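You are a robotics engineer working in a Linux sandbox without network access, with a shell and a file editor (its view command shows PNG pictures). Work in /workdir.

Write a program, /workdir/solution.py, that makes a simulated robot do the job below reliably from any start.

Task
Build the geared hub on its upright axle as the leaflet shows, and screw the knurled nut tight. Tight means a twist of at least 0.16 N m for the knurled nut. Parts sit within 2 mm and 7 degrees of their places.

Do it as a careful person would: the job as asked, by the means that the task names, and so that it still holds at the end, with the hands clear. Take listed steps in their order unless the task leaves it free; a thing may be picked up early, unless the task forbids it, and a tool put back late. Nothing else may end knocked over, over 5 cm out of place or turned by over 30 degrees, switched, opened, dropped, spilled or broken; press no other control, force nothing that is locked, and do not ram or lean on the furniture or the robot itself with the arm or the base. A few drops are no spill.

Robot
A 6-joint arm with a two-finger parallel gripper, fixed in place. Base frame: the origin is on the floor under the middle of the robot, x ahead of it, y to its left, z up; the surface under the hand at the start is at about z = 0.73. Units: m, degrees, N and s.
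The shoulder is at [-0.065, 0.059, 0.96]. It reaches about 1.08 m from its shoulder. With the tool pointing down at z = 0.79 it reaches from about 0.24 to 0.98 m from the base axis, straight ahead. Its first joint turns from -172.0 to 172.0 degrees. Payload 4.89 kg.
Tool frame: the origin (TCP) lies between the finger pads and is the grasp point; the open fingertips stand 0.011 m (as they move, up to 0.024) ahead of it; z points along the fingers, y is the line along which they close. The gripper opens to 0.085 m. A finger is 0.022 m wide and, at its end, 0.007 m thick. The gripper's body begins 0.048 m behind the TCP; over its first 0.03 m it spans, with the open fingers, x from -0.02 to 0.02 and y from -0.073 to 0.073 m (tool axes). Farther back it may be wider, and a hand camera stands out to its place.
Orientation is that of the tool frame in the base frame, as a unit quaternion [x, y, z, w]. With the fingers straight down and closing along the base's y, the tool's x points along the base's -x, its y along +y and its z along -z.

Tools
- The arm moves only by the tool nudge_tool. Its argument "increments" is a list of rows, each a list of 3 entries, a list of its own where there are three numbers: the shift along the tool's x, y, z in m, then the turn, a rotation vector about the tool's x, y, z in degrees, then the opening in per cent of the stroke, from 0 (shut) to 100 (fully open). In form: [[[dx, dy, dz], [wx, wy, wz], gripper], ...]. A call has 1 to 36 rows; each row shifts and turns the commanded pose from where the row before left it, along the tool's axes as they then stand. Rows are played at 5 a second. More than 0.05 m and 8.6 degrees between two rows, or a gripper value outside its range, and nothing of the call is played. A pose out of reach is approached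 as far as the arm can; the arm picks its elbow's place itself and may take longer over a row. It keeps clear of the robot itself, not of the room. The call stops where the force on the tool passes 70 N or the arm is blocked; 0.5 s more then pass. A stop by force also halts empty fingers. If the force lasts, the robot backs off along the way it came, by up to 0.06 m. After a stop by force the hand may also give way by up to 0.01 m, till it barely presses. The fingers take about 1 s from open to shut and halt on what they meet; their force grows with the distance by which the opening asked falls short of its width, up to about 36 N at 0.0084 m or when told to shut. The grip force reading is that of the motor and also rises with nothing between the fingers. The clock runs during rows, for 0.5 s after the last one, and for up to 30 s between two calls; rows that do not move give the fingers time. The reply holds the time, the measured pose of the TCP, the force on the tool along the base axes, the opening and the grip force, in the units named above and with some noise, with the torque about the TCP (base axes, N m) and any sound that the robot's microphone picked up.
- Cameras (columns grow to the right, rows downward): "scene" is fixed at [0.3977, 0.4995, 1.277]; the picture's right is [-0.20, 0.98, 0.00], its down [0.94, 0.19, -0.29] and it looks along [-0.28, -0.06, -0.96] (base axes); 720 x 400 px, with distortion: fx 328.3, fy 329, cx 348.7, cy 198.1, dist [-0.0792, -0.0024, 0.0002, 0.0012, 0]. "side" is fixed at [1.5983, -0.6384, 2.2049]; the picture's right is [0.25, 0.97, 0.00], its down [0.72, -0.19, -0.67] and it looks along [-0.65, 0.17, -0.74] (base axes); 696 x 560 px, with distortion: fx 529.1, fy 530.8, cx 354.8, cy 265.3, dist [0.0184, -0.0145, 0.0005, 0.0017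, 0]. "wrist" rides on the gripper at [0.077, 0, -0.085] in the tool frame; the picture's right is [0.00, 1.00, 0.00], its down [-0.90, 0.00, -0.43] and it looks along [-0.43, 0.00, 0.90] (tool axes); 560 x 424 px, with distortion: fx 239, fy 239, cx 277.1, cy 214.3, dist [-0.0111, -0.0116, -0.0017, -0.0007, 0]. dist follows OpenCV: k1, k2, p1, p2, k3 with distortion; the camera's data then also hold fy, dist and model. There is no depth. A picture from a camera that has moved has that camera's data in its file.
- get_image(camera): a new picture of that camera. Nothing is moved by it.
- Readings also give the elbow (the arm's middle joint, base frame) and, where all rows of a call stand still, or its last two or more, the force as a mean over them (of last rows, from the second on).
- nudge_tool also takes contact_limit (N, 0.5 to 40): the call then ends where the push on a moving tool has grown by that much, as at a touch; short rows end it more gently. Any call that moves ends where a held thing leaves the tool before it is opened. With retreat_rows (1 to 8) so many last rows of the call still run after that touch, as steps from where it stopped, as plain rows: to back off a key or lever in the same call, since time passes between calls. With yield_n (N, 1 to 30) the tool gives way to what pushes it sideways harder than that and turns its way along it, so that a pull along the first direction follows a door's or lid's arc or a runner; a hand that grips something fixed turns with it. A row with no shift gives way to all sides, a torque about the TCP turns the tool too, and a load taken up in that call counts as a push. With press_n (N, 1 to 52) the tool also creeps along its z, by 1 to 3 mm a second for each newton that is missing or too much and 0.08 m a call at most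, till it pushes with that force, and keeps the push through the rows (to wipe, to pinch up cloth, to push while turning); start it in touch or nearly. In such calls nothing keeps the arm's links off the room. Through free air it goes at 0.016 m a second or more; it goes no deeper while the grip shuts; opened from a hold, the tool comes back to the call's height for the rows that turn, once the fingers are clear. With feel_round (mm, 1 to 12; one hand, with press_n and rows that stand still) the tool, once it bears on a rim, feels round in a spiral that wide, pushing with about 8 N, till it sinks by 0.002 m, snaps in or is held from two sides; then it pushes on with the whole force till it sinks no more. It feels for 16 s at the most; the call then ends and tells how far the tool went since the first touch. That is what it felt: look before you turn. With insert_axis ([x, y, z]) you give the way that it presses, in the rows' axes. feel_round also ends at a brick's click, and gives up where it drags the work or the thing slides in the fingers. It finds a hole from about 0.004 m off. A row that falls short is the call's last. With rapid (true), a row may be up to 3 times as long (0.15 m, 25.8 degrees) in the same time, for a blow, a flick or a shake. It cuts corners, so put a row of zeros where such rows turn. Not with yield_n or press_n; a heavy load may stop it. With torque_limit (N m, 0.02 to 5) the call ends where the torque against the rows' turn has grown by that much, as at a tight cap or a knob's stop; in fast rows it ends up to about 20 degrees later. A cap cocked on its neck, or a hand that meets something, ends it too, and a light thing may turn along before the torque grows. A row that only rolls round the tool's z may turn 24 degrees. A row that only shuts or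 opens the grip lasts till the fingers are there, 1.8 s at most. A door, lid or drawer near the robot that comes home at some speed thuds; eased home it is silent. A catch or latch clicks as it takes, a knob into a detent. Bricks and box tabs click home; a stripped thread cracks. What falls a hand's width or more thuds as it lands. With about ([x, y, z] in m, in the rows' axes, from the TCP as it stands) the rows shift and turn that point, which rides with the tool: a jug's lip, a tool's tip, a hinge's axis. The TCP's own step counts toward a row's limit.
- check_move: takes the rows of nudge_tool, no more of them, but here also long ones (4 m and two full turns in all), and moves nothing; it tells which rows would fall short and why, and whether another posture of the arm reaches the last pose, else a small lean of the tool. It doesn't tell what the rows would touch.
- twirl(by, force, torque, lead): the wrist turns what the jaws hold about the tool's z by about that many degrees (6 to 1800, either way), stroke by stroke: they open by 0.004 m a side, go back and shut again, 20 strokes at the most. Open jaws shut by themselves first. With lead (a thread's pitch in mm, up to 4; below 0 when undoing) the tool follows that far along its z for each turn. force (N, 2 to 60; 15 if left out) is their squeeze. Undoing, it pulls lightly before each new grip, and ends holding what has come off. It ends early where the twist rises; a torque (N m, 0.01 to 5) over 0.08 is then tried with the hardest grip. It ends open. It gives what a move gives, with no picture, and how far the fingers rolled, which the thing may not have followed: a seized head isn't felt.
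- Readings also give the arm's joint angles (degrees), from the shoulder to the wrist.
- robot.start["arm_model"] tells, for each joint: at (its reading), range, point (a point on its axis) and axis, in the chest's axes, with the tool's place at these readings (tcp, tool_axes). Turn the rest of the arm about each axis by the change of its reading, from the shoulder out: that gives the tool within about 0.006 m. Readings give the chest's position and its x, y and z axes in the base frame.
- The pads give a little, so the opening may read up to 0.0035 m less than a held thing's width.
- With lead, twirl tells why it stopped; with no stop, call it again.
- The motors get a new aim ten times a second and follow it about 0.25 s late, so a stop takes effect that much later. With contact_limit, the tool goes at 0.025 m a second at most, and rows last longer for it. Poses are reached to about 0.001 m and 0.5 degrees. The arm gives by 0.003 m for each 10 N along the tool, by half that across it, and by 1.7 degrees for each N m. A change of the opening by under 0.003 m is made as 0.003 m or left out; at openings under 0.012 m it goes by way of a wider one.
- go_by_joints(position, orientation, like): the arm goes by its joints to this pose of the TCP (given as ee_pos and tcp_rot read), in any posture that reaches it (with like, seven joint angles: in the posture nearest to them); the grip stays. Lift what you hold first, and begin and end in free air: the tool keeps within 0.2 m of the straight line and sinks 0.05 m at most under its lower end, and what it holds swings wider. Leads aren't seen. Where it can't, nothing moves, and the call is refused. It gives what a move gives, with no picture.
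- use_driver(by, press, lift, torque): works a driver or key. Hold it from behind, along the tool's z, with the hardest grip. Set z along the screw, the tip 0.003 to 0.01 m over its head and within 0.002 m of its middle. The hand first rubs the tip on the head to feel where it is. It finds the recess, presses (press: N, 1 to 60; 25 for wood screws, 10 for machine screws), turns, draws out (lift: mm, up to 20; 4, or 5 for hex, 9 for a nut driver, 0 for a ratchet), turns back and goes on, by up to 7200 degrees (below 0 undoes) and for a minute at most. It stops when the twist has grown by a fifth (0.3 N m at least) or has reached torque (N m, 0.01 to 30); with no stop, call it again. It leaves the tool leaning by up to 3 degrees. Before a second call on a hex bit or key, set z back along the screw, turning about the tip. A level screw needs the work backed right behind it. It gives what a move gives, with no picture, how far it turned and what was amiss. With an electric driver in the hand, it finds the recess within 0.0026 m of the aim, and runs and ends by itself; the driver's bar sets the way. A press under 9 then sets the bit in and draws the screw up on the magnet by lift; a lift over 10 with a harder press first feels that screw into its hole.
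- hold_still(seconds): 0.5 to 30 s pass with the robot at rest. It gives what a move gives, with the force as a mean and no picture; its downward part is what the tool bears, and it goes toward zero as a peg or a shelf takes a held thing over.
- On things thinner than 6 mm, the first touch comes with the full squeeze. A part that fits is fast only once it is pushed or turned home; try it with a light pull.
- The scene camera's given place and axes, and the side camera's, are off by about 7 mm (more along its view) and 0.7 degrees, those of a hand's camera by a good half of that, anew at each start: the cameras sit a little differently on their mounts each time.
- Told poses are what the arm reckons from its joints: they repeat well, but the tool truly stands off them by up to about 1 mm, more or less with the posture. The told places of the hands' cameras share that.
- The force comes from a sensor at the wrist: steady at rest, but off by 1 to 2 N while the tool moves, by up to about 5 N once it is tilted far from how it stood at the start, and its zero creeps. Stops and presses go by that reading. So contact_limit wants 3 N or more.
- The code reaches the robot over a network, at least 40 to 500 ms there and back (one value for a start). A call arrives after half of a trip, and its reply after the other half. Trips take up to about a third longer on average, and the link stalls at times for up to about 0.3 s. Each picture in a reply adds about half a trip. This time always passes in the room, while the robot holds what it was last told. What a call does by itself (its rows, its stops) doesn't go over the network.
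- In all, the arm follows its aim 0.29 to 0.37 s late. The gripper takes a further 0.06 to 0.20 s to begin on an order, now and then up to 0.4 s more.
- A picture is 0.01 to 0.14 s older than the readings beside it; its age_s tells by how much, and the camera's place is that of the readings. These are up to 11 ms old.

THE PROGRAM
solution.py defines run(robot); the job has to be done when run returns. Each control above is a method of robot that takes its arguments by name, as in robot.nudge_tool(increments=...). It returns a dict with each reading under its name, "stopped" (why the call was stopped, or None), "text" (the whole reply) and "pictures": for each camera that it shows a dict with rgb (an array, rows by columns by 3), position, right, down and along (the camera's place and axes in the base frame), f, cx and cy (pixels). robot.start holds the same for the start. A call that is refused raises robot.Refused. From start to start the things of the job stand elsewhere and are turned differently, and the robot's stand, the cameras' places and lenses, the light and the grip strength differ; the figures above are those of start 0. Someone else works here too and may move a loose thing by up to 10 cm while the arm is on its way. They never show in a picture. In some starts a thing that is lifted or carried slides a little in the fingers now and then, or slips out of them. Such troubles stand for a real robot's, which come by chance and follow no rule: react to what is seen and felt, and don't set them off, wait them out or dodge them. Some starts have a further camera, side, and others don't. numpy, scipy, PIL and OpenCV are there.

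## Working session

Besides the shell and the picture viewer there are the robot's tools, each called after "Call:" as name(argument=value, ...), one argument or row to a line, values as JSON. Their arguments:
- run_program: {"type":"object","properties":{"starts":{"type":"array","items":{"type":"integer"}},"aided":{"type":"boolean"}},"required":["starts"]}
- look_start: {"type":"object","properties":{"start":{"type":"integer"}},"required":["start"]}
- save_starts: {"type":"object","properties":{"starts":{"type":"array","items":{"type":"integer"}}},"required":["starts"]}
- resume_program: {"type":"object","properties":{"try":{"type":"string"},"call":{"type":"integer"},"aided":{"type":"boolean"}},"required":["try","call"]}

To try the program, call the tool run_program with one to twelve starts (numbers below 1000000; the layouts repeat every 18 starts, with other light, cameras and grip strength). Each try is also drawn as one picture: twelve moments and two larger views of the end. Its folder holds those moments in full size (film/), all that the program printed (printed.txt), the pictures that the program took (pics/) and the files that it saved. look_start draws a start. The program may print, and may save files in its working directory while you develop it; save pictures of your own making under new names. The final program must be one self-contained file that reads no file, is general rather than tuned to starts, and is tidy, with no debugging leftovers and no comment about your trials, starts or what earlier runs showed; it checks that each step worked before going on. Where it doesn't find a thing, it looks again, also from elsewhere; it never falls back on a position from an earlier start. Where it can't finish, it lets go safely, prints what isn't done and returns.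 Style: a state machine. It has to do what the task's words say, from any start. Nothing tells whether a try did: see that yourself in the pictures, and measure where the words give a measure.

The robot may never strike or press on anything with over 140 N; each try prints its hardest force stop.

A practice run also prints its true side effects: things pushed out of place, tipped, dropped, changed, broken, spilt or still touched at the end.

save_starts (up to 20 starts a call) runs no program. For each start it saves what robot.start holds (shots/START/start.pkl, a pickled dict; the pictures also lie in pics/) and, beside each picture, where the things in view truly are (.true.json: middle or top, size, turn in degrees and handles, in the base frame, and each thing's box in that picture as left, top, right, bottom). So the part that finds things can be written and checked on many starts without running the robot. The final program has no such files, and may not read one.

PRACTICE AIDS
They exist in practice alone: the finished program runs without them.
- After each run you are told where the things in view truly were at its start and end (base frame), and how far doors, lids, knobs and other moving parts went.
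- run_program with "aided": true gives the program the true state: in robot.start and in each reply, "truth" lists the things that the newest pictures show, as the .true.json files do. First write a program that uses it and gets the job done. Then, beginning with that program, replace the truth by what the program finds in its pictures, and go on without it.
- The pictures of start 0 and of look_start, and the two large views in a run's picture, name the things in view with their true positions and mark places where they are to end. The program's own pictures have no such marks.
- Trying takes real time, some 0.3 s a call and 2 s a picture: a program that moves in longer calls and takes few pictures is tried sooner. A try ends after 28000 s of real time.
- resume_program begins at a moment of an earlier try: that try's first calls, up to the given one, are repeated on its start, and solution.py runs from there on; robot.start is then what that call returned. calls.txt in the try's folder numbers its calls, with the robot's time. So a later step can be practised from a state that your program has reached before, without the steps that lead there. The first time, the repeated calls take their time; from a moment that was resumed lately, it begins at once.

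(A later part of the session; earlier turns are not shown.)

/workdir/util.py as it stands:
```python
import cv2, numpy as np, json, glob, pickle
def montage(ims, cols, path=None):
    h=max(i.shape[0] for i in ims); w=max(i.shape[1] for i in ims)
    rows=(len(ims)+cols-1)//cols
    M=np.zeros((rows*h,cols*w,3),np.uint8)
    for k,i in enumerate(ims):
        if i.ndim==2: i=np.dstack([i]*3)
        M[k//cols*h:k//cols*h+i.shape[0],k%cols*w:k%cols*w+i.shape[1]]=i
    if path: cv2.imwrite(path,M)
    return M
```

```bash
cd /workdir; python3 - <<'E'
from util import *
for s in range(18):
    T={}
    for c in ['scene','wrist','side']:
        for t in json.load(open(f'shots/{s}/pics/000_{c}.true.json'))['things']: T[(t['name'],tuple(t['centre']))]=t
    ax=[t for t in T.values() if t['name'] in('hub axle','cage plate','red bearing','dust cover')]
    print(s,[(t['name'],t['centre'],t['yaw']) for t in ax])
E
```

```text
0 [('red bearing', [0.075, 0.495, 0.753], 0.0), ('cage plate', [0.075, 0.585, 0.753], 0.0), ('dust cover', [0.405, 0.64, 0.753], 0.0), ('hub axle', [0.205, 0.61, 0.799], 0.0)]
1 [('red bearing', [0.175, 0.695, 0.753], 0.0), ('cage plate', [0.175, 0.785, 0.753], 0.0), ('dust cover', [0.505, 0.84, 0.753], 0.0)]
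2 [('red bearing', [0.075, 0.595, 0.753], 0.0), ('cage plate', [0.075, 0.685, 0.753], 0.0), ('dust cover', [0.405, 0.74, 0.753], 0.0), ('hub axle', [0.205, 0.71, 0.799], 0.0)]
3 [('red bearing', [0.075, 0.595, 0.753], 0.0), ('cage plate', [0.075, 0.685, 0.753], 0.0), ('dust cover', [0.405, 0.74, 0.753], 0.0)]
4 [('red bearing', [0.025, 0.595, 0.753], 0.0), ('cage plate', [0.025, 0.685, 0.753], 0.0), ('dust cover', [0.355, 0.74, 0.753], 0.0)]
5 [('red bearing', [0.075, 0.595, 0.753], 0.0), ('cage plate', [0.075, 0.685, 0.753], 0.0), ('dust cover', [0.405, 0.74, 0.753], 0.0)]
6 [('red bearing', [0.125, 0.545, 0.753], 0.0), ('cage plate', [0.125, 0.635, 0.753], 0.0), ('dust cover', [0.455, 0.69, 0.753], 0.0)]
7 [('red bearing', [0.125, 0.545, 0.753], 0.0), ('cage plate', [0.125, 0.635, 0.753], 0.0), ('dust cover', [0.455, 0.69, 0.753], 0.0), ('hub axle', [0.255, 0.66, 0.799], 0.0)]
8 [('red bearing', [0.025, 0.645, 0.753], 0.0), ('cage plate', [0.025, 0.735, 0.753], 0.0), ('dust cover', [0.355, 0.79, 0.753], 0.0), ('hub axle', [0.155, 0.76, 0.799], 0.0)]
9 [('red bearing', [0.438, 0.474, 0.753], -45.0), ('cage plate', [0.502, 0.537, 0.753], -45.0), ('dust cover', [0.774, 0.343, 0.753], -45.0), ('hub axle', [0.612, 0.463, 0.799], -45.0)]
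10 [('red bearing', [0.125, 0.495, 0.753], 0.0), ('cage plate', [0.125, 0.585, 0.753], 0.0), ('dust cover', [0.455, 0.64, 0.753], 0.0), ('hub axle', [0.255, 0.61, 0.799], 0.0)]
11 [('red bearing', [0.075, 0.545, 0.753], 0.0), ('cage plate', [0.075, 0.635, 0.753], 0.0), ('dust cover', [0.405, 0.69, 0.753], 0.0), ('hub axle', [0.205, 0.66, 0.799], 0.0)]
12 [('red bearing', [0.125, 0.545, 0.753], 0.0), ('cage plate', [0.125, 0.635, 0.753], 0.0), ('dust cover', [0.455, 0.69, 0.753], 0.0)]
13 [('red bearing', [0.332, 0.368, 0.753], -45.0), ('cage plate', [0.396, 0.431, 0.753], -45.0), ('dust cover', [0.668, 0.237, 0.753], -45.0), ('hub axle', [0.506, 0.357, 0.799], -45.0)]
14 [('red bearing', [0.125, 0.595, 0.753], 0.0), ('cage plate', [0.125, 0.685, 0.753], 0.0), ('dust cover', [0.455, 0.74, 0.753], 0.0)]
15 [('red bearing', [0.125, 0.595, 0.753], 0.0), ('cage plate', [0.125, 0.685, 0.753], 0.0), ('dust cover', [0.455, 0.74, 0.753], 0.0)]
16 [('red bearing', [0.438, 0.474, 0.753], -45.0), ('cage plate', [0.502, 0.537, 0.753], -45.0), ('dust cover', [0.774, 0.343, 0.753], -45.0), ('hub axle', [0.612, 0.463, 0.799], -45.0)]
17 [('red bearing', [0.175, 0.595, 0.753], 0.0), ('cage plate', [0.175, 0.685, 0.753], 0.0), ('dust cover', [0.505, 0.74, 0.753], 0.0)]
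```

```bash
cd /workdir; cat > lib0.py <<'E'
import numpy as np, cv2, pickle
from scipy.spatial.transform import Rotation as Rot
def down(yaw, tilt=0.0):
    """tool pointing down; yaw 0 = camera looks toward +x; tilt>0 lifts the tool z toward the looking direction"""
    return (Rot.from_euler('z',yaw,degrees=True)*Rot.from_euler('y',-tilt,degrees=True)*Rot.from_quat([0,1,0,0])).as_matrix()
class Arm:
    def __init__(s, robot):
        s.r=robot; s.last=robot.start; s.g=100.; s.n=0; s.log=[]
    @property
    def p(s): return np.array(s.last['ee_pos'],float)
    @property
    def R(s): return Rot.from_quat(s.last['tcp_rot']).as_matrix()
    def rows(s,p,R,g,step=0.045,astep=8.0):
        p0,R0=s.p,s.R
        rv=Rot.from_matrix(R0.T@R).as_rotvec()
        n=int(max(1,np.ceil(np.linalg.norm(p-p0)/step),np.ceil(np.degrees(np.linalg.norm(rv))/astep)))
        out=[];Rc=R0
        for k in range(n):
            out.append([list(map(float,Rc.T@(p-p0)/n)),list(map(float,np.degrees(rv)/n)),float(g)])
            Rc=Rc@Rot.from_rotvec(rv/n).as_matrix()
        return out
    def call(s,rows,**kw):
        s.last=s.r.nudge_tool(increments=rows,**kw); s.g=rows[-1][2]; return s.last
    def go(s,p,R=None,g=None,step=0.045,**kw):
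        p=np.array(p,float); R=s.R if R is None else R; g=s.g if g is None else g
        rows=s.rows(p,R,g,step)
        while rows:
            s.call(rows[:36],**kw); rows=rows[36:]
            if s.last['stopped']: break
        return s.last
    def show(s,tag=''):
        l=s.last; print(tag,l['clock'],l['ee_pos'],l['tcp_rot'],'F',l['force'],'M',l['moment'],'w',l['gripper_width'],l['gripper_force'],'stop',l['stopped'],list(l.get('pictures',{})))
    def snap(s,name,cam='wrist'):
        r=s.r.get_image(camera=cam); pic=r['pictures'][cam]
        pic=dict(pic); pic['ee_pos']=s.last['ee_pos']; pic['tcp_rot']=s.last['tcp_rot']; pic['truth']=r.get('truth'); pic['w']=s.last['gripper_width']
        pickle.dump(pic,open(name+'.pkl','wb')); return pic
    def cam_at(s,c,yaw,tilt):
        R=down(yaw,tilt); return s.go(np.array(c)-R@np.array([0.077,0,-0.085]),R)
E
cat lib0.py > solution.py; cat >> solution.py <<'E'
def run(robot):
    a=Arm(robot)
    print(robot.start.keys())
    a.cam_at([0.205,0.62,1.05],90,25); a.show(); print(a.last['text'])
    r=robot.get_image(camera='wrist'); print(r.keys()); print(r['text'])
    for i,(x,y,z) in enumerate([(0.12,0.72,1.04),(0.21,0.72,1.04),(0.30,0.72,1.04),(0.30,0.68,0.96),(0.21,0.68,0.96),(0.12,0.68,0.96)]):
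        a.cam_at([x,y,z+0.03],90,35); a.show(); a.snap('leaf%d'%i)
E
```

```text
(no output)
```

```bash
cd /workdir; python3 - <<'E'
# locate the leaflet corners roughly in start 8 (scene) and start 0
from util import *
d=pickle.load(open('shots/8/start.pkl','rb'))
def ray(c,u,v):
    K=np.array([[c['f'],0,c['cx']],[0,c['fy'],c['cy']],[0,0,1]])
    x,y=cv2.undistortPoints(np.array([[[u,v]]],float),K,c['dist'])[0,0]
    return c['right']*x+c['down']*y+c['along']
c=d['pictures']['scene']
pts=[(222,190),(386,201),(209,63),(403,74)]
B=[]
for u,v in pts[:2]:
    r=ray(c,u,v); B.append(c['position']+r*(0.73-c['position'][2])/r[2]); print(B[-1])
for (u,v),b in zip(pts[2:],B):
    r=ray(c,u,v); print(c['position']+r*(b[0]-c['position'][0])/r[0])
E
```

```text
[0.01358001 0.91885213 0.73      ]
[0.43055189 0.94451327 0.73      ]
[0.01358001 1.07486375 0.99457494]
[0.43055189 1.1103907  0.97886484]
```

```bash
cd /workdir; cat lib0.py > solution.py; cat >> solution.py <<'E'
def run(robot):
    a=Arm(robot)
    print(robot.start.keys())
    a.cam_at([0.205,0.62,1.05],90,25); a.show(); print(a.last['text'])
    r=robot.get_image(camera='wrist'); print(r.keys()); print(r['text'])
    for i,(x,y,z) in enumerate([(0.15,0.75,1.02),(0.27,0.75,1.02),(0.39,0.75,1.02),(0.39,0.69,0.92),(0.27,0.69,0.92),(0.15,0.69,0.92)]):
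        a.cam_at([x,y,z],90,40); a.show(); a.snap('leaf%d'%i)
E
```

```text
(no output)
```

Call:
run_program(
  starts=[0],
  aided=true,
)

```text
start 0: the program ran to its end; ended at 14 s after 14 calls; force stops 0; side effects: none; picture: runs/003_start0/film.png
truly, at the start (base frame, m): red bearing middle [0.075, 0.495, 0.753], turned 0.0 degrees; planet cage middle [-0.029, 0.43, 0.747], turned -112.0 degrees; planet gear middle [0.181, 0.487, 0.747], turned -161.0 degrees; planet gear middle [0.234, 0.454, 0.747], turned -157.0 degrees; planet gear middle [0.481, 0.426, 0.738], turned -26.0 degrees; planet gear middle [0.515, 0.722, 0.747], turned -18.0 degrees; cage plate middle [0.075, 0.585, 0.753], turned 0.0 degrees; gear ring middle [-0.063, 0.744, 0.754], turned 24.0 degrees; cross clutch middle [0.075, 0.68, 0.753], turned 0.0 degrees; hub shell middle [-0.139, 0.551, 0.769], turned -153.0 degrees; blue bearing middle [0.526, 0.465, 0.746], turned -57.0 degrees; dust cover middle [0.405, 0.64, 0.753], turned 0.0 degrees; axle sleeve middle [0.518, 0.506, 0.746], turned -89.0 degrees; knurled nut middle [0.398, 0.576, 0.747], turned 168.0 degrees; hub axle middle [0.205, 0.61, 0.799], turned 0.0 degrees; hub gear parts board middle [0.205, 0.59, 0.741], turned 0.0 degrees
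truly, at the end (base frame, m): red bearing middle [0.075, 0.495, 0.753], turned 0.0 degrees; planet cage middle [-0.029, 0.43, 0.747], turned -112.0 degrees; planet gear middle [0.181, 0.487, 0.747], turned -161.0 degrees; planet gear middle [0.234, 0.454, 0.747], turned -157.0 degrees; planet gear middle [0.481, 0.426, 0.738], turned -26.0 degrees; planet gear middle [0.515, 0.722, 0.747], turned -18.0 degrees; cage plate middle [0.075, 0.585, 0.753], turned 0.0 degrees; gear ring middle [-0.063, 0.744, 0.754], turned 24.0 degrees; cross clutch middle [0.075, 0.68, 0.753], turned 0.0 degrees; hub shell middle [-0.139, 0.551, 0.769], turned -153.0 degrees; blue bearing middle [0.526, 0.465, 0.746], turned -57.0 degrees; dust cover middle [0.405, 0.64, 0.753], turned 0.0 degrees; axle sleeve middle [0.518, 0.506, 0.746], turned -89.0 degrees; knurled nut middle [0.398, 0.576, 0.747], turned 168.0 degrees; hub gear leaflet middle [0.219, 0.893, 0.863], turned -8.0 degrees; hub axle middle [0.205, 0.61, 0.799], turned 0.0 degrees
dict_keys(['stopped', 'text', 'clock', 'ee_pos', 'tcp_rot', 'force', 'moment', 'gripper_width', 'gripper_force', 'joint angles', 'elbow', 'chest position', 'chest axes', 'truth', 'pictures', 'arm_model'])
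 3.2 [0.2049, 0.7258, 1.0049] [-0.691, 0.691, 0.151, 0.152] F [-0.3, 0.5, -0.5] M [-0.04, -0.08, -0.01] w 0.0852 0.0 stop None []
clock: 3.2
ee_pos: [0.2049, 0.7258, 1.0049]
tcp_rot: [-0.691, 0.691, 0.151, 0.152]
force: [-0.3, 0.5, -0.5]
moment: [-0.04, -0.08, -0.01]
gripper_width: 0.0852
gripper_force: 0.0
joint angles: [64.9, 24.6, 0.0, 89.6, 137.0, 79.8, -23.0]
elbow: [0.129, 0.163, 1.3471]
joints allow a turn about the tool's z of: [190.0, -150.0]
chest position: [0.0001, -0.0, 0.96]
chest axes: [[1.0, 0.0, 0.0], [0.0, 1.0, 0.0], [0.0, 0.0, 1.0]]
dict_keys(['stopped', 'text', 'taken', 'truth', 'pictures'])
taken
 5.2 [0.1491, 0.8634, 1.0052] [-0.663, 0.666, 0.243, 0.24] F [-0.2, 0.7, -1.2] M [0.02, -0.04, 0.0] w 0.0852 0.1 stop None []
 6.9 [0.271, 0.8639, 1.0044] [0.665, -0.662, -0.244, -0.245] F [-0.1, 1.2, -1.5] M [-0.02, -0.04, 0.0] w 0.0852 0.0 stop None []
 8.8 [0.3898, 0.8636, 1.0053] [0.666, -0.664, -0.242, -0.24] F [0.3, 1.1, -1.5] M [-0.01, 0.01, 0.05] w 0.0852 0.0 stop None []
 10.4 [0.3901, 0.8041, 0.9037] [-0.662, 0.666, 0.241, 0.243] F [0.4, 0.9, -0.2] M [-0.11, 0.02, 0.06] w 0.0852 0.0 stop None []
 12.1 [0.2705, 0.8027, 0.9045] [0.665, -0.664, -0.242, -0.242] F [-0.1, 0.8, -1.2] M [0.03, -0.03, 0.03] w 0.0852 0.1 stop None []
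 14.0 [0.149, 0.804, 0.9046] [0.666, -0.663, -0.242, -0.241] F [0.4, 1.2, -0.6] M [-0.08, 0.04, 0.06] w 0.0852 0.0 stop None []
```

```bash
cd /workdir; ls -R runs/003_start0; cat runs/003_start0/calls.txt | cut -c1-200
```

```text
runs/003_start0:
calls.txt
film
film.png
leaf0.pkl
leaf1.pkl
leaf2.pkl
leaf3.pkl
leaf4.pkl
leaf5.pkl
pics
printed.txt
solution.py

runs/003_start0/film:
00_0s.png
01_0s.png
02_5s.png
03_5s.png
04_5s.png
05_5s.png
06_10s.png
07_10s.png
08_10s.png
09_10s.png
10_14s.png
11_14s.png

runs/003_start0/pics:
000_scene.json
000_scene.png
000_side.json
000_side.png
000_wrist.json
000_wrist.png
002_wrist.json
002_wrist.png
005_wrist.json
005_wrist.png
007_wrist.json
007_wrist.png
009_wrist.json
009_wrist.png
012_wrist.json
012_wrist.png
014_wrist.json
014_wrist.png
016_wrist.json
016_wrist.png
1 3.2 s nudge_tool
2 3.4 s get_image
3 5.2 s nudge_tool
4 5.4 s get_image
5 6.9 s nudge_tool
6 7.1 s get_image
7 8.8 s nudge_tool
8 8.9 s get_image
9 10.4 s nudge_tool
10 10.6 s get_image
11 12.1 s nudge_tool
12 12.3 s get_image
13 14.0 s nudge_tool
14 14.1 s get_image
```

View /workdir/runs/003_start0/film.png

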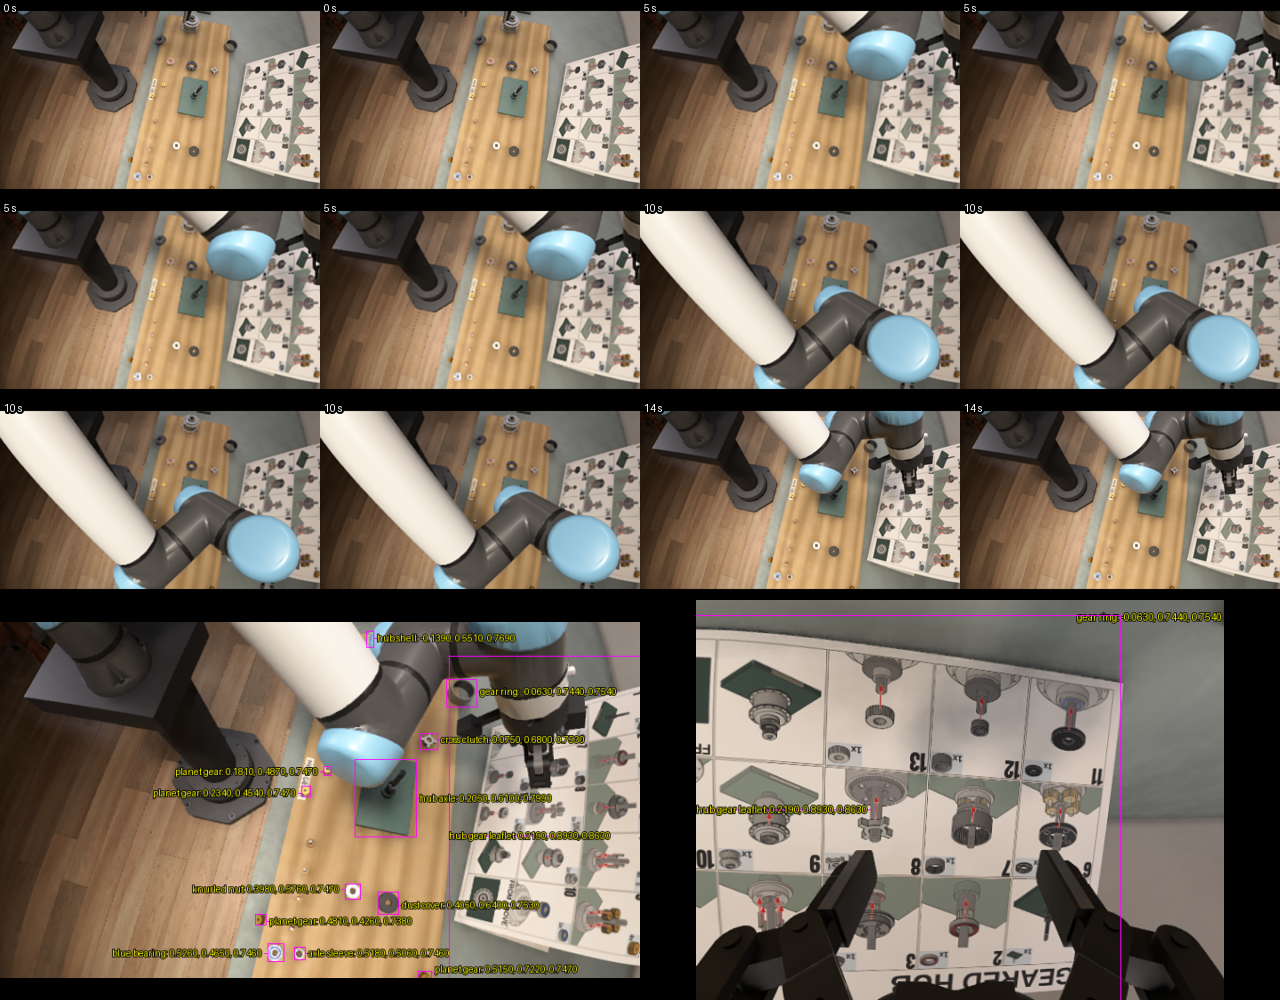

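```bash
cd /workdir; python3 -c "
from util import *
ims=[cv2.rotate(cv2.imread(f'runs/003_start0/pics/{k:03d}_wrist.png'),cv2.ROTATE_180) for k in (5,7,9,16,14,12)]
montage(ims,3,'leaf.png')
"
```

```text
(no output)
```

View /workdir/leaf.png

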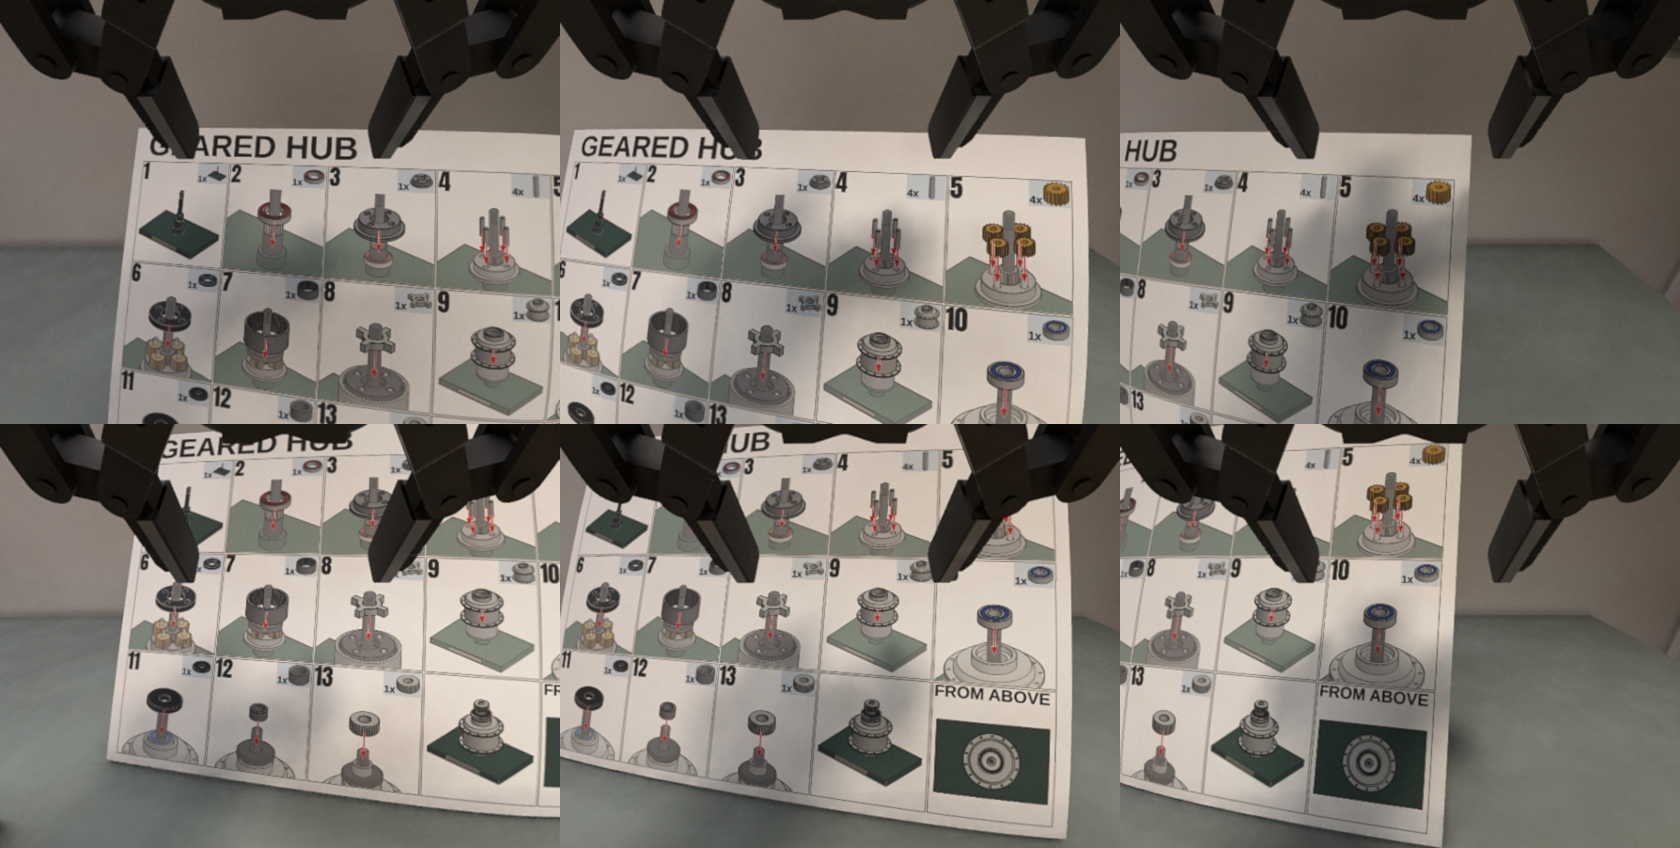

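```bash
cd /workdir; python3 - <<'E'
from util import *
p=pickle.load(open('runs/003_start0/leaf1.pkl','rb'))
print(p['truth'])
def ray(c,u,v):
    K=np.array([[c['f'],0,c['cx']],[0,c['fy'],c['cy']],[0,0,1]])
    x,y=cv2.undistortPoints(np.array([[[u,v]]],float),K,np.array(c['dist']))[0,0]
    r=c['right']*x+c['down']*y+c['along']; return r/np.linalg.norm(r)
def tri(obs):
    A=np.zeros((3,3));b=np.zeros(3)
    for c,u,v in obs:
        r=ray(c,559-u,423-v);M=np.eye(3)-np.outer(r,r);A+=M;b+=M@c['position']
    return np.linalg.solve(A,b)
L=[pickle.load(open(f'runs/003_start0/leaf{i}.pkl','rb')) for i in range(6)]
print('TL',tri([(L[0],139,128),(L[1],15,130)]))
print('TR',tri([(L[1],526,138),(L[2],351,135)]))
print('BR',tri([(L[4],506,414),(L[3],322,423)]))
print('13',tri([(L[5],364,296),(L[4],201,296),(L[3],44,296)]))
print('11',tri([(L[5],165,275),(L[4],20,275)]))
print('10',tri([(L[4],435,190),(L[3],260,190)]))
print('2',tri([(L[5],274,74),(L[0],274,210),(L[1],123,210)]))
E
```

```text
[{'name': 'red bearing', 'centre': [0.075, 0.495, 0.753], 'size': [0.03, 0.03, 0.007], 'yaw': 0.0, 'tilt': 0, 'foot_top_z': [0.75, 0.757]}, {'name': 'planet cage', 'centre': [-0.029, 0.43, 0.747], 'size': [0.055, 0.055, 0.014], 'yaw': -112.0, 'tilt': 25, 'foot_top_z': [0.727, 0.768]}, {'name': 'planet gear', 'centre': [0.181, 0.487, 0.747], 'size': [0.015, 0.015, 0.01], 'yaw': -161.0, 'tilt': 0, 'foot_top_z': [0.742, 0.752]}, {'name': 'planet gear', 'centre': [0.234, 0.454, 0.747], 'size': [0.015, 0.015, 0.01], 'yaw': -157.0, 'tilt': 0, 'foot_top_z': [0.742, 0.752]}, {'name': 'planet gear', 'centre': [0.481, 0.426, 0.738], 'size': [0.015, 0.015, 0.01], 'yaw': -26.0, 'tilt': 36, 'foot_top_z': [0.728, 0.748]}, {'name': 'planet gear', 'centre': [0.515, 0.722, 0.747], 'size': [0.015, 0.015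, 0.01], 'yaw': -18.0, 'tilt': 0, 'foot_top_z': [0.742, 0.752]}, {'name': 'cage plate', 'centre': [0.075, 0.585, 0.753], 'size': [0.044, 0.044, 0.007], 'yaw': 0.0, 'tilt': 0, 'foot_top_z': [0.75, 0.757]}, {'name': 'gear ring', 'centre': [-0.063, 0.744, 0.754], 'size': [0.055, 0.055, 0.024], 'yaw': 24.0, 'tilt': 0, 'foot_top_z': [0.742, 0.766]}, {'name': 'cross clutch', 'centre': [0.075, 0.68, 0.753], 'size': [0.034, 0.034, 0.007], 'yaw': 0.0, 'tilt': 0, 'foot_top_z': [0.75, 0.757]}, {'name': 'hub shell', 'centre': [-0.139, 0.551, 0.769], 'size': [0.075, 0.075, 0.055], 'yaw': -153.0, 'tilt': 0, 'foot_top_z': [0.742, 0.797]}, {'name': 'blue bearing', 'centre': [0.526, 0.465, 0.746], 'size': [0.026, 0.026, 0.008], 'yaw': -57.0, 'tilt': 0, 'foot_top_z': [0.742, 0.75]}, {'name': 'dust cover', 'centre': [0.405, 0.64, 0.753], 'size': [0.036, 0.036, 0.006], 'yaw': 0.0, 'tilt': 0, 'foot_top_z': [0.75, 0.756]}, {'name': 'axle sleeve', 'centre': [0.518, 0.506, 0.746], 'size': [0.017, 0.017, 0.009], 'yaw': -89.0, 'tilt': 0, 'foot_top_z': [0.742, 0.751]}, {'name': 'knurled nut', 'centre': [0.398, 0.576, 0.747], 'size': [0.026, 0.026, 0.01], 'yaw': 168.0, 'tilt': 0, 'foot_top_z': [0.742, 0.752]}, {'name': 'hub gear leaflet', 'centre': [0.219, 0.893, 0.863], 'size': [0.42, 0.193, 0.265], 'yaw': -8.0, 'tilt': 0, 'foot_top_z': [0.73, 0.995]}, {'name': 'hub axle', 'centre': [0.205, 0.61, 0.799], 'size': [0.15, 0.1, 0.115], 'yaw': 0.0, 'tilt': 0, 'foot_top_z': [0.742, 0.857]}]
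TL [0.02070411 0.97624118 0.99888609]
TR [0.43565255 0.91381859 0.99937882]
BR [0.41539955 0.7683839  0.73866868]
13 [0.21050194 0.8252636  0.78636813]
11 [0.05871563 0.83724995 0.79527483]
10 [0.37629548 0.84473932 0.86307726]
2 [0.14321004 0.92488984 0.94000878]
```

```bash
cd /workdir; cat lib0.py > solution.py; cat >> solution.py <<'E'
def run(robot):
    a=Arm(robot)
    TL=np.array([0.0207,0.976,0.999]);TR=np.array([0.4357,0.914,0.999]);BR=np.array([0.4154,0.768,0.735])
    ex=(TR-TL)/np.linalg.norm(TR-TL); ed=BR-TR; ed-=ex*(ed@ex); H=np.linalg.norm(ed); ed/=H
    n=np.cross(ex,ed)
    if n[1]<0: n=-n
    print(n,H)
    a.cam_at([0.205,0.62,1.05],90,25)
    k=0
    for row in range(3):
        for col in (range(5) if row%2==0 else range(4,-1,-1)):
            c=TL+ex*(0.008+0.081*(col+0.5))+ed*(0.035+0.087*(row+0.5))
            z=n.copy(); x=ed.copy()
            if row==2:
                z=Rot.from_rotvec(ex*np.radians(-15)).apply(z); x=Rot.from_rotvec(ex*np.radians(-15)).apply(x)
            R=np.column_stack([x,np.cross(z,x),z])
            p=c-n*(0.028 if row<2 else 0.035)-x*0.055
            a.go(p,R,contact_limit=None) if False else a.go(p,R); a.show(); a.snap('leaf%d_%d'%(row,col))
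    a.go(a.p+[0,-0.08,0.12])
E
```

```text
(no output)
```

Call:
run_program(
  starts=[0],
)

```text
start 0: the program ran to its end; ended at 30 s after 32 calls; force stops 0; side effects: none; picture: runs/004_start0/film.png
truly, at the start (base frame, m): red bearing middle [0.075, 0.495, 0.753], turned 0.0 degrees; planet cage middle [-0.029, 0.43, 0.747], turned -112.0 degrees; planet gear middle [0.181, 0.487, 0.747], turned -161.0 degrees; planet gear middle [0.234, 0.454, 0.747], turned -157.0 degrees; planet gear middle [0.481, 0.426, 0.738], turned -26.0 degrees; planet gear middle [0.515, 0.722, 0.747], turned -18.0 degrees; cage plate middle [0.075, 0.585, 0.753], turned 0.0 degrees; gear ring middle [-0.063, 0.744, 0.754], turned 24.0 degrees; cross clutch middle [0.075, 0.68, 0.753], turned 0.0 degrees; hub shell middle [-0.139, 0.551, 0.769], turned -153.0 degrees; blue bearing middle [0.526, 0.465, 0.746], turned -57.0 degrees; dust cover middle [0.405, 0.64, 0.753], turned 0.0 degrees; axle sleeve middle [0.518, 0.506, 0.746], turned -89.0 degrees; knurled nut middle [0.398, 0.576, 0.747], turned 168.0 degrees; hub axle middle [0.205, 0.61, 0.799], turned 0.0 degrees; hub gear parts board middle [0.205, 0.59, 0.741], turned 0.0 degrees
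truly, at the end (base frame, m): red bearing middle [0.075, 0.495, 0.753], turned 0.0 degrees; planet cage middle [-0.029, 0.43, 0.747], turned -112.0 degrees; planet gear middle [0.481, 0.426, 0.738], turned -26.0 degrees; planet gear middle [0.515, 0.722, 0.747], turned -18.0 degrees; cage plate middle [0.075, 0.585, 0.753], turned 0.0 degrees; gear ring middle [-0.063, 0.744, 0.754], turned 24.0 degrees; cross clutch middle [0.075, 0.68, 0.753], turned 0.0 degrees; hub shell middle [-0.139, 0.551, 0.769], turned -153.0 degrees; blue bearing middle [0.526, 0.465, 0.746], turned -57.0 degrees; dust cover middle [0.405, 0.64, 0.753], turned 0.0 degrees; axle sleeve middle [0.518, 0.506, 0.746], turned -89.0 degrees; knurled nut middle [0.398, 0.576, 0.747], turned 168.0 degrees; hub gear leaflet middle [0.219, 0.893, 0.863], turned -8.0 degrees; hub axle middle [0.205, 0.61, 0.799], turned 0.0 degrees; hub gear parts board middle [0.205, 0.59, 0.741], turned 0.0 degrees
[ 0.12901172  0.86354617 -0.48748742] 0.30236046968038016
 5.2 [0.0629, 0.9332, 0.9941] [-0.561, 0.655, 0.329, 0.384] F [-0.6, 1.4, -1.6] M [0.08, -0.1, -0.08] w 0.0852 0.1 stop None []
 7.6 [0.1428, 0.9226, 0.9915] [-0.565, 0.651, 0.332, 0.383] F [0.2, 1.5, -1.2] M [0.01, -0.03, -0.01] w 0.0852 0.1 stop None []
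 9.2 [0.2236, 0.909, 0.992] [-0.562, 0.653, 0.331, 0.385] F [-0.1, 1.5, -0.7] M [-0.04, -0.06, -0.03] w 0.0852 0.1 stop None []
 10.7 [0.3038, 0.8973, 0.9918] [-0.563, 0.653, 0.331, 0.384] F [0.3, 1.4, -1.4] M [0.04, -0.04, 0.01] w 0.0852 0.1 stop None []
 13.1 [0.3842, 0.8854, 0.9923] [-0.563, 0.653, 0.33, 0.384] F [-0.2, 1.4, -1.3] M [0.02, -0.07, -0.04] w 0.0852 0.1 stop None []
 14.6 [0.3779, 0.8432, 0.9164] [-0.562, 0.653, 0.331, 0.386] F [-0.5, 1.5, -0.5] M [-0.06, -0.06, -0.05] w 0.0852 0.0 stop None []
 16.2 [0.297, 0.8556, 0.9164] [-0.564, 0.655, 0.33, 0.38] F [0.6, 1.3, -1.1] M [0.05, -0.01, 0.06] w 0.0852 0.0 stop None []
 17.7 [0.2178, 0.8676, 0.9166] [-0.563, 0.652, 0.331, 0.384] F [0.3, 1.0, -1.2] M [0.06, -0.02, 0.03] w 0.0852 0.0 stop None []
 19.3 [0.137, 0.8794, 0.9157] [-0.563, 0.653, 0.331, 0.384] F [0.1, 1.6, -0.7] M [-0.03, -0.03, 0.0] w 0.0852 0.0 stop None []
 20.8 [0.0565, 0.891, 0.9166] [-0.563, 0.653, 0.331, 0.384] F [-0.3, 1.0, -1.5] M [0.1, -0.05, -0.04] w 0.0852 0.2 stop None []
 22.4 [0.0517, 0.8548, 0.8348] [-0.601, 0.699, 0.255, 0.293] F [1.0, 0.3, -1.4] M [0.1, 0.08, 0.11] w 0.0852 0.1 stop None []
 23.9 [0.1322, 0.8429, 0.8355] [-0.601, 0.699, 0.254, 0.293] F [0.6, 1.0, -1.3] M [-0.01, 0.0, 0.05] w 0.0852 0.0 stop None []
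 25.3 [0.2121, 0.8304, 0.8354] [-0.602, 0.697, 0.252, 0.296] F [0.2, 1.3, -1.2] M [-0.02, -0.02, 0.02] w 0.0852 0.1 stop None []
 26.8 [0.2915, 0.8189, 0.8358] [-0.602, 0.697, 0.252, 0.296] F [0.7, 0.8, -1.2] M [0.01, 0.03, 0.03] w 0.0852 0.1 stop None []
 28.3 [0.3717, 0.8067, 0.8343] [-0.6, 0.698, 0.257, 0.294] F [0.0, 1.4, -0.8] M [-0.08, -0.04, -0.01] w 0.0852 0.0 stop None []
```

```bash
cd /workdir; python3 - <<'E'
from util import *
TL=np.array([0.0207,0.976,0.999]);TR=np.array([0.4357,0.914,0.999]);BR=np.array([0.4154,0.768,0.735])
ex=(TR-TL)/np.linalg.norm(TR-TL); ed=BR-TR; ed-=ex*(ed@ex); ed/=np.linalg.norm(ed)
ims=[]
for row in range(3):
  for col in range(5):
    c=pickle.load(open(f'runs/004_start0/leaf{row}_{col}.pkl','rb'))
    o=TL+ex*(0.008+0.081*(col+0.5))+ed*(0.035+0.087*(row+0.5))
    u,v=np.meshgrid(np.linspace(-.048,.048,480),np.linspace(-.048,.048,480))
    P=o+u[...,None]*ex+v[...,None]*ed-c['position']
    Q=np.stack([P@c['right'],P@c['down'],P@c['along']],-1).reshape(-1,3)
    K=np.array([[c['f'],0,c['cx']],[0,c['fy'],c['cy']],[0,0,1]])
    uv=cv2.projectPoints(Q,np.zeros(3),np.zeros(3),K,np.array(c['dist']))[0].reshape(480,480,2).astype('f4')
    im=cv2.remap(c['rgb'][...,::-1].copy(),uv[...,0],uv[...,1],cv2.INTER_CUBIC)
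    im=np.clip(im*(245./np.percentile(im,90,axis=(0,1))),0,255).astype('u1')
    ims.append(im)
montage(ims[1:7],3,'leafA.png');montage(ims[7:15],4,'leafB.png')
E
```

```text
(no output)
```

View /workdir/leafA.png

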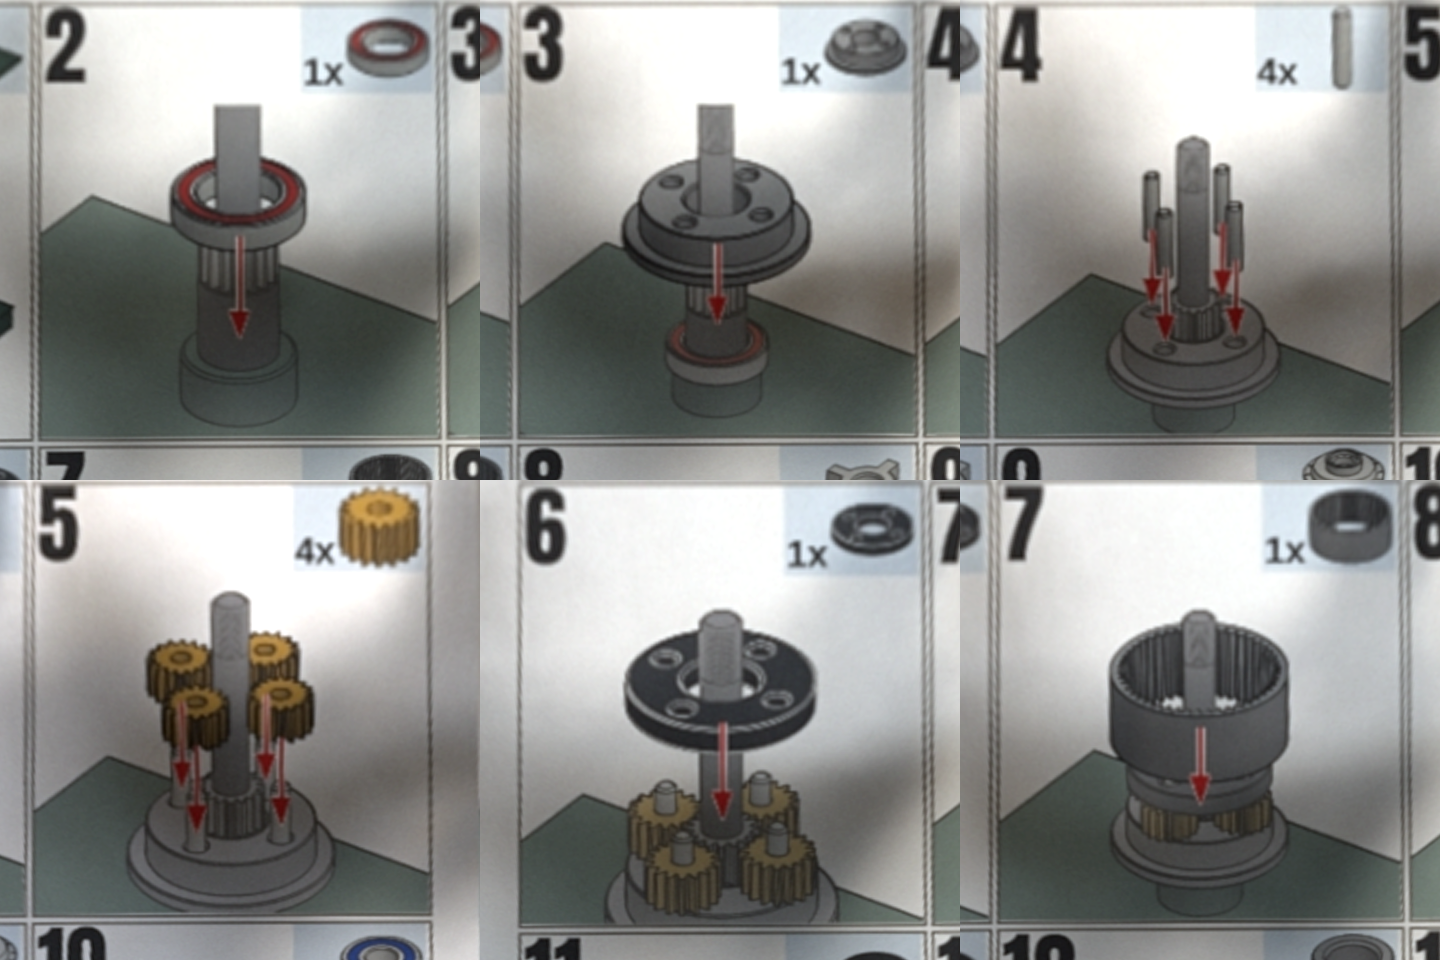

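View /workdir/leafB.png

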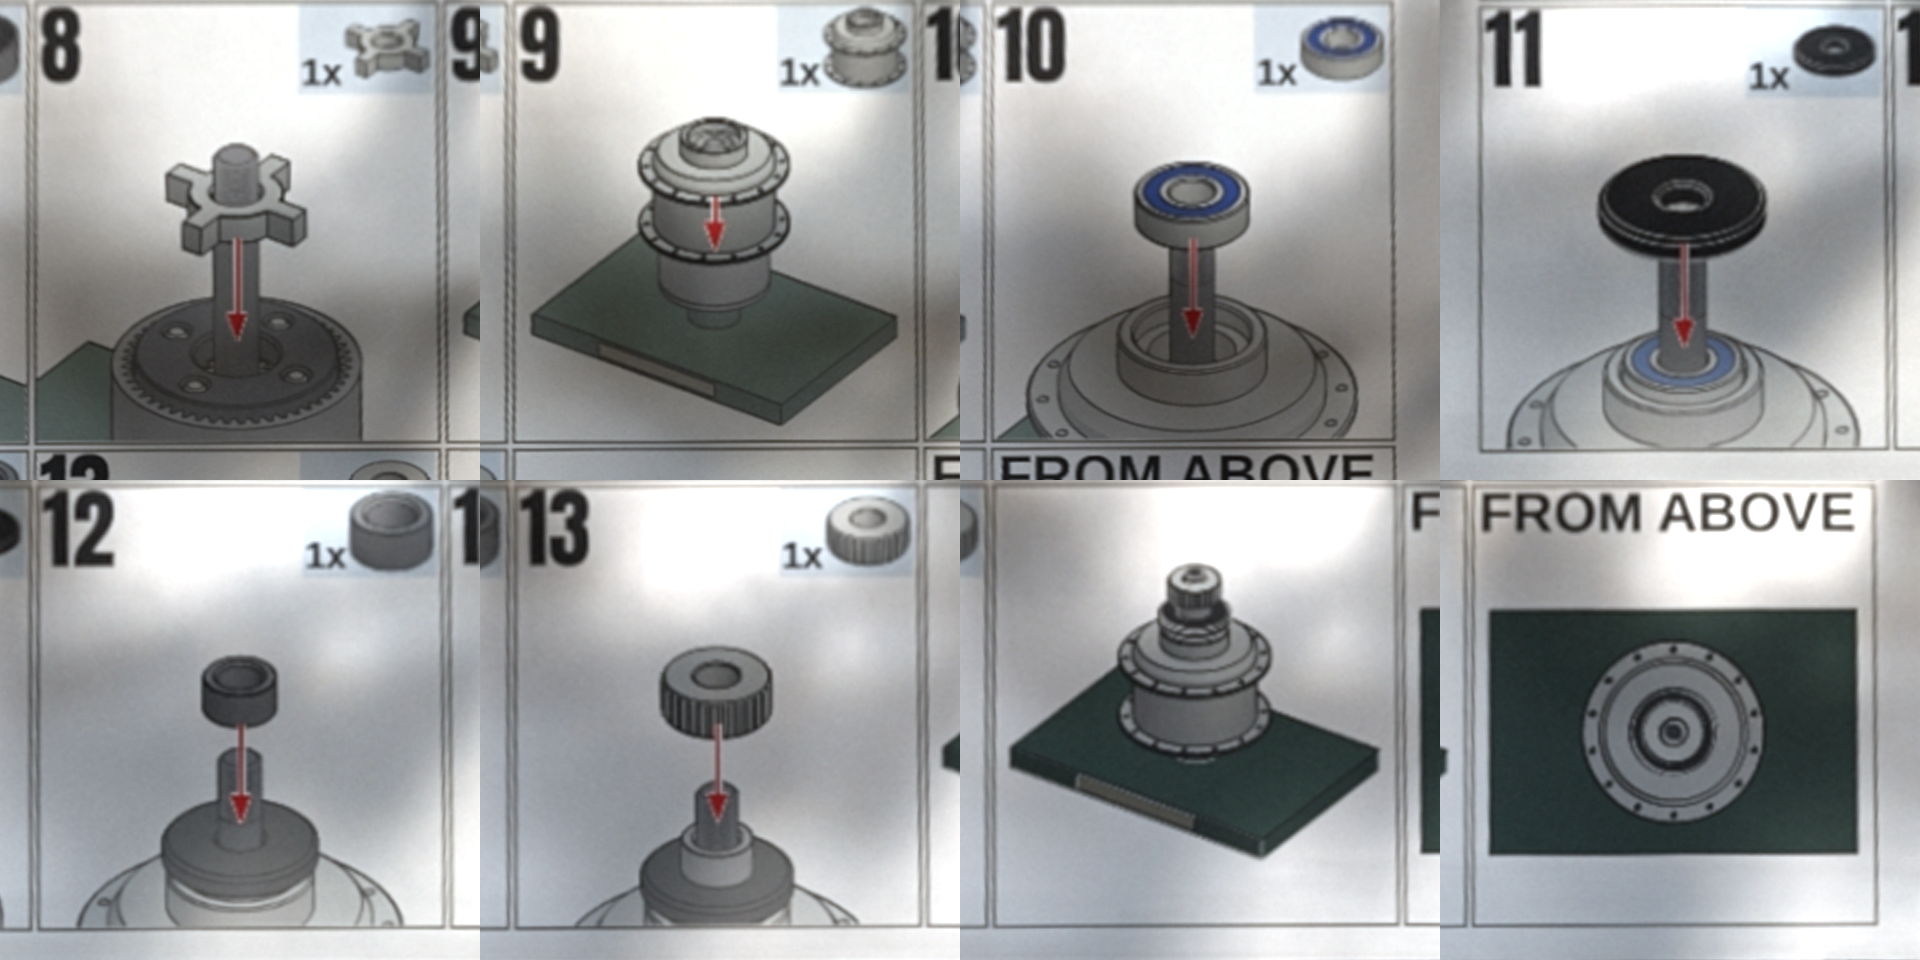

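```bash
cd /workdir; cat lib0.py > solution.py; cat >> solution.py <<'E'
def run(robot):
    a=Arm(robot)
    T=robot.start['truth']
    items=[(t['name'],t['centre']) for t in T if t['name'] not in('hub gear parts board',)]
    items+= [('pin',[0.38,0.485,0.754])]
    print(items)
    items.sort(key=lambda t:t[1][0])
    for k,(n,c) in enumerate(items):
        c=np.array(c)
        top={'hub axle':0.857,'hub shell':0.797}.get(n,0.765)
        if a.p[2]<0.89: a.go([a.p[0],a.p[1],0.90])
        R=down(90,-25)
        a.go([c[0],c[1],0.90],R)
        a.go([c[0],c[1]+0.01,top+0.03],R); a.snap('top%02d'%k)
        if n!='hub axle':
            R=down(90,15)
            a.go([c[0],c[1]+0.005,top+0.025],R); a.snap('obl%02d'%k)
        else:
            a.go([c[0],c[1],0.90]);R=down(90,20);a.go([c[0],c[1]-0.03,0.90],R)
            a.go([c[0],c[1]-0.03,0.83],R); a.snap('obl%02d'%k)
            R=down(90,40)
            a.go([c[0],c[1]-0.015,0.815],R); a.snap('obl99')
            a.go([c[0],c[1]-0.03,0.90],R)
        a.show(n)
    pickle.dump(items,open('items.pkl','wb'))
    a.go([0.25,0.45,1.05],down(90,0))
    for g in (100,60,30,0):
        a.go(a.p,g=g); a.show(); a.snap('grip%d'%g); a.snap('sgrip%d'%g,'scene')
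E
```

```text
(no output)
```

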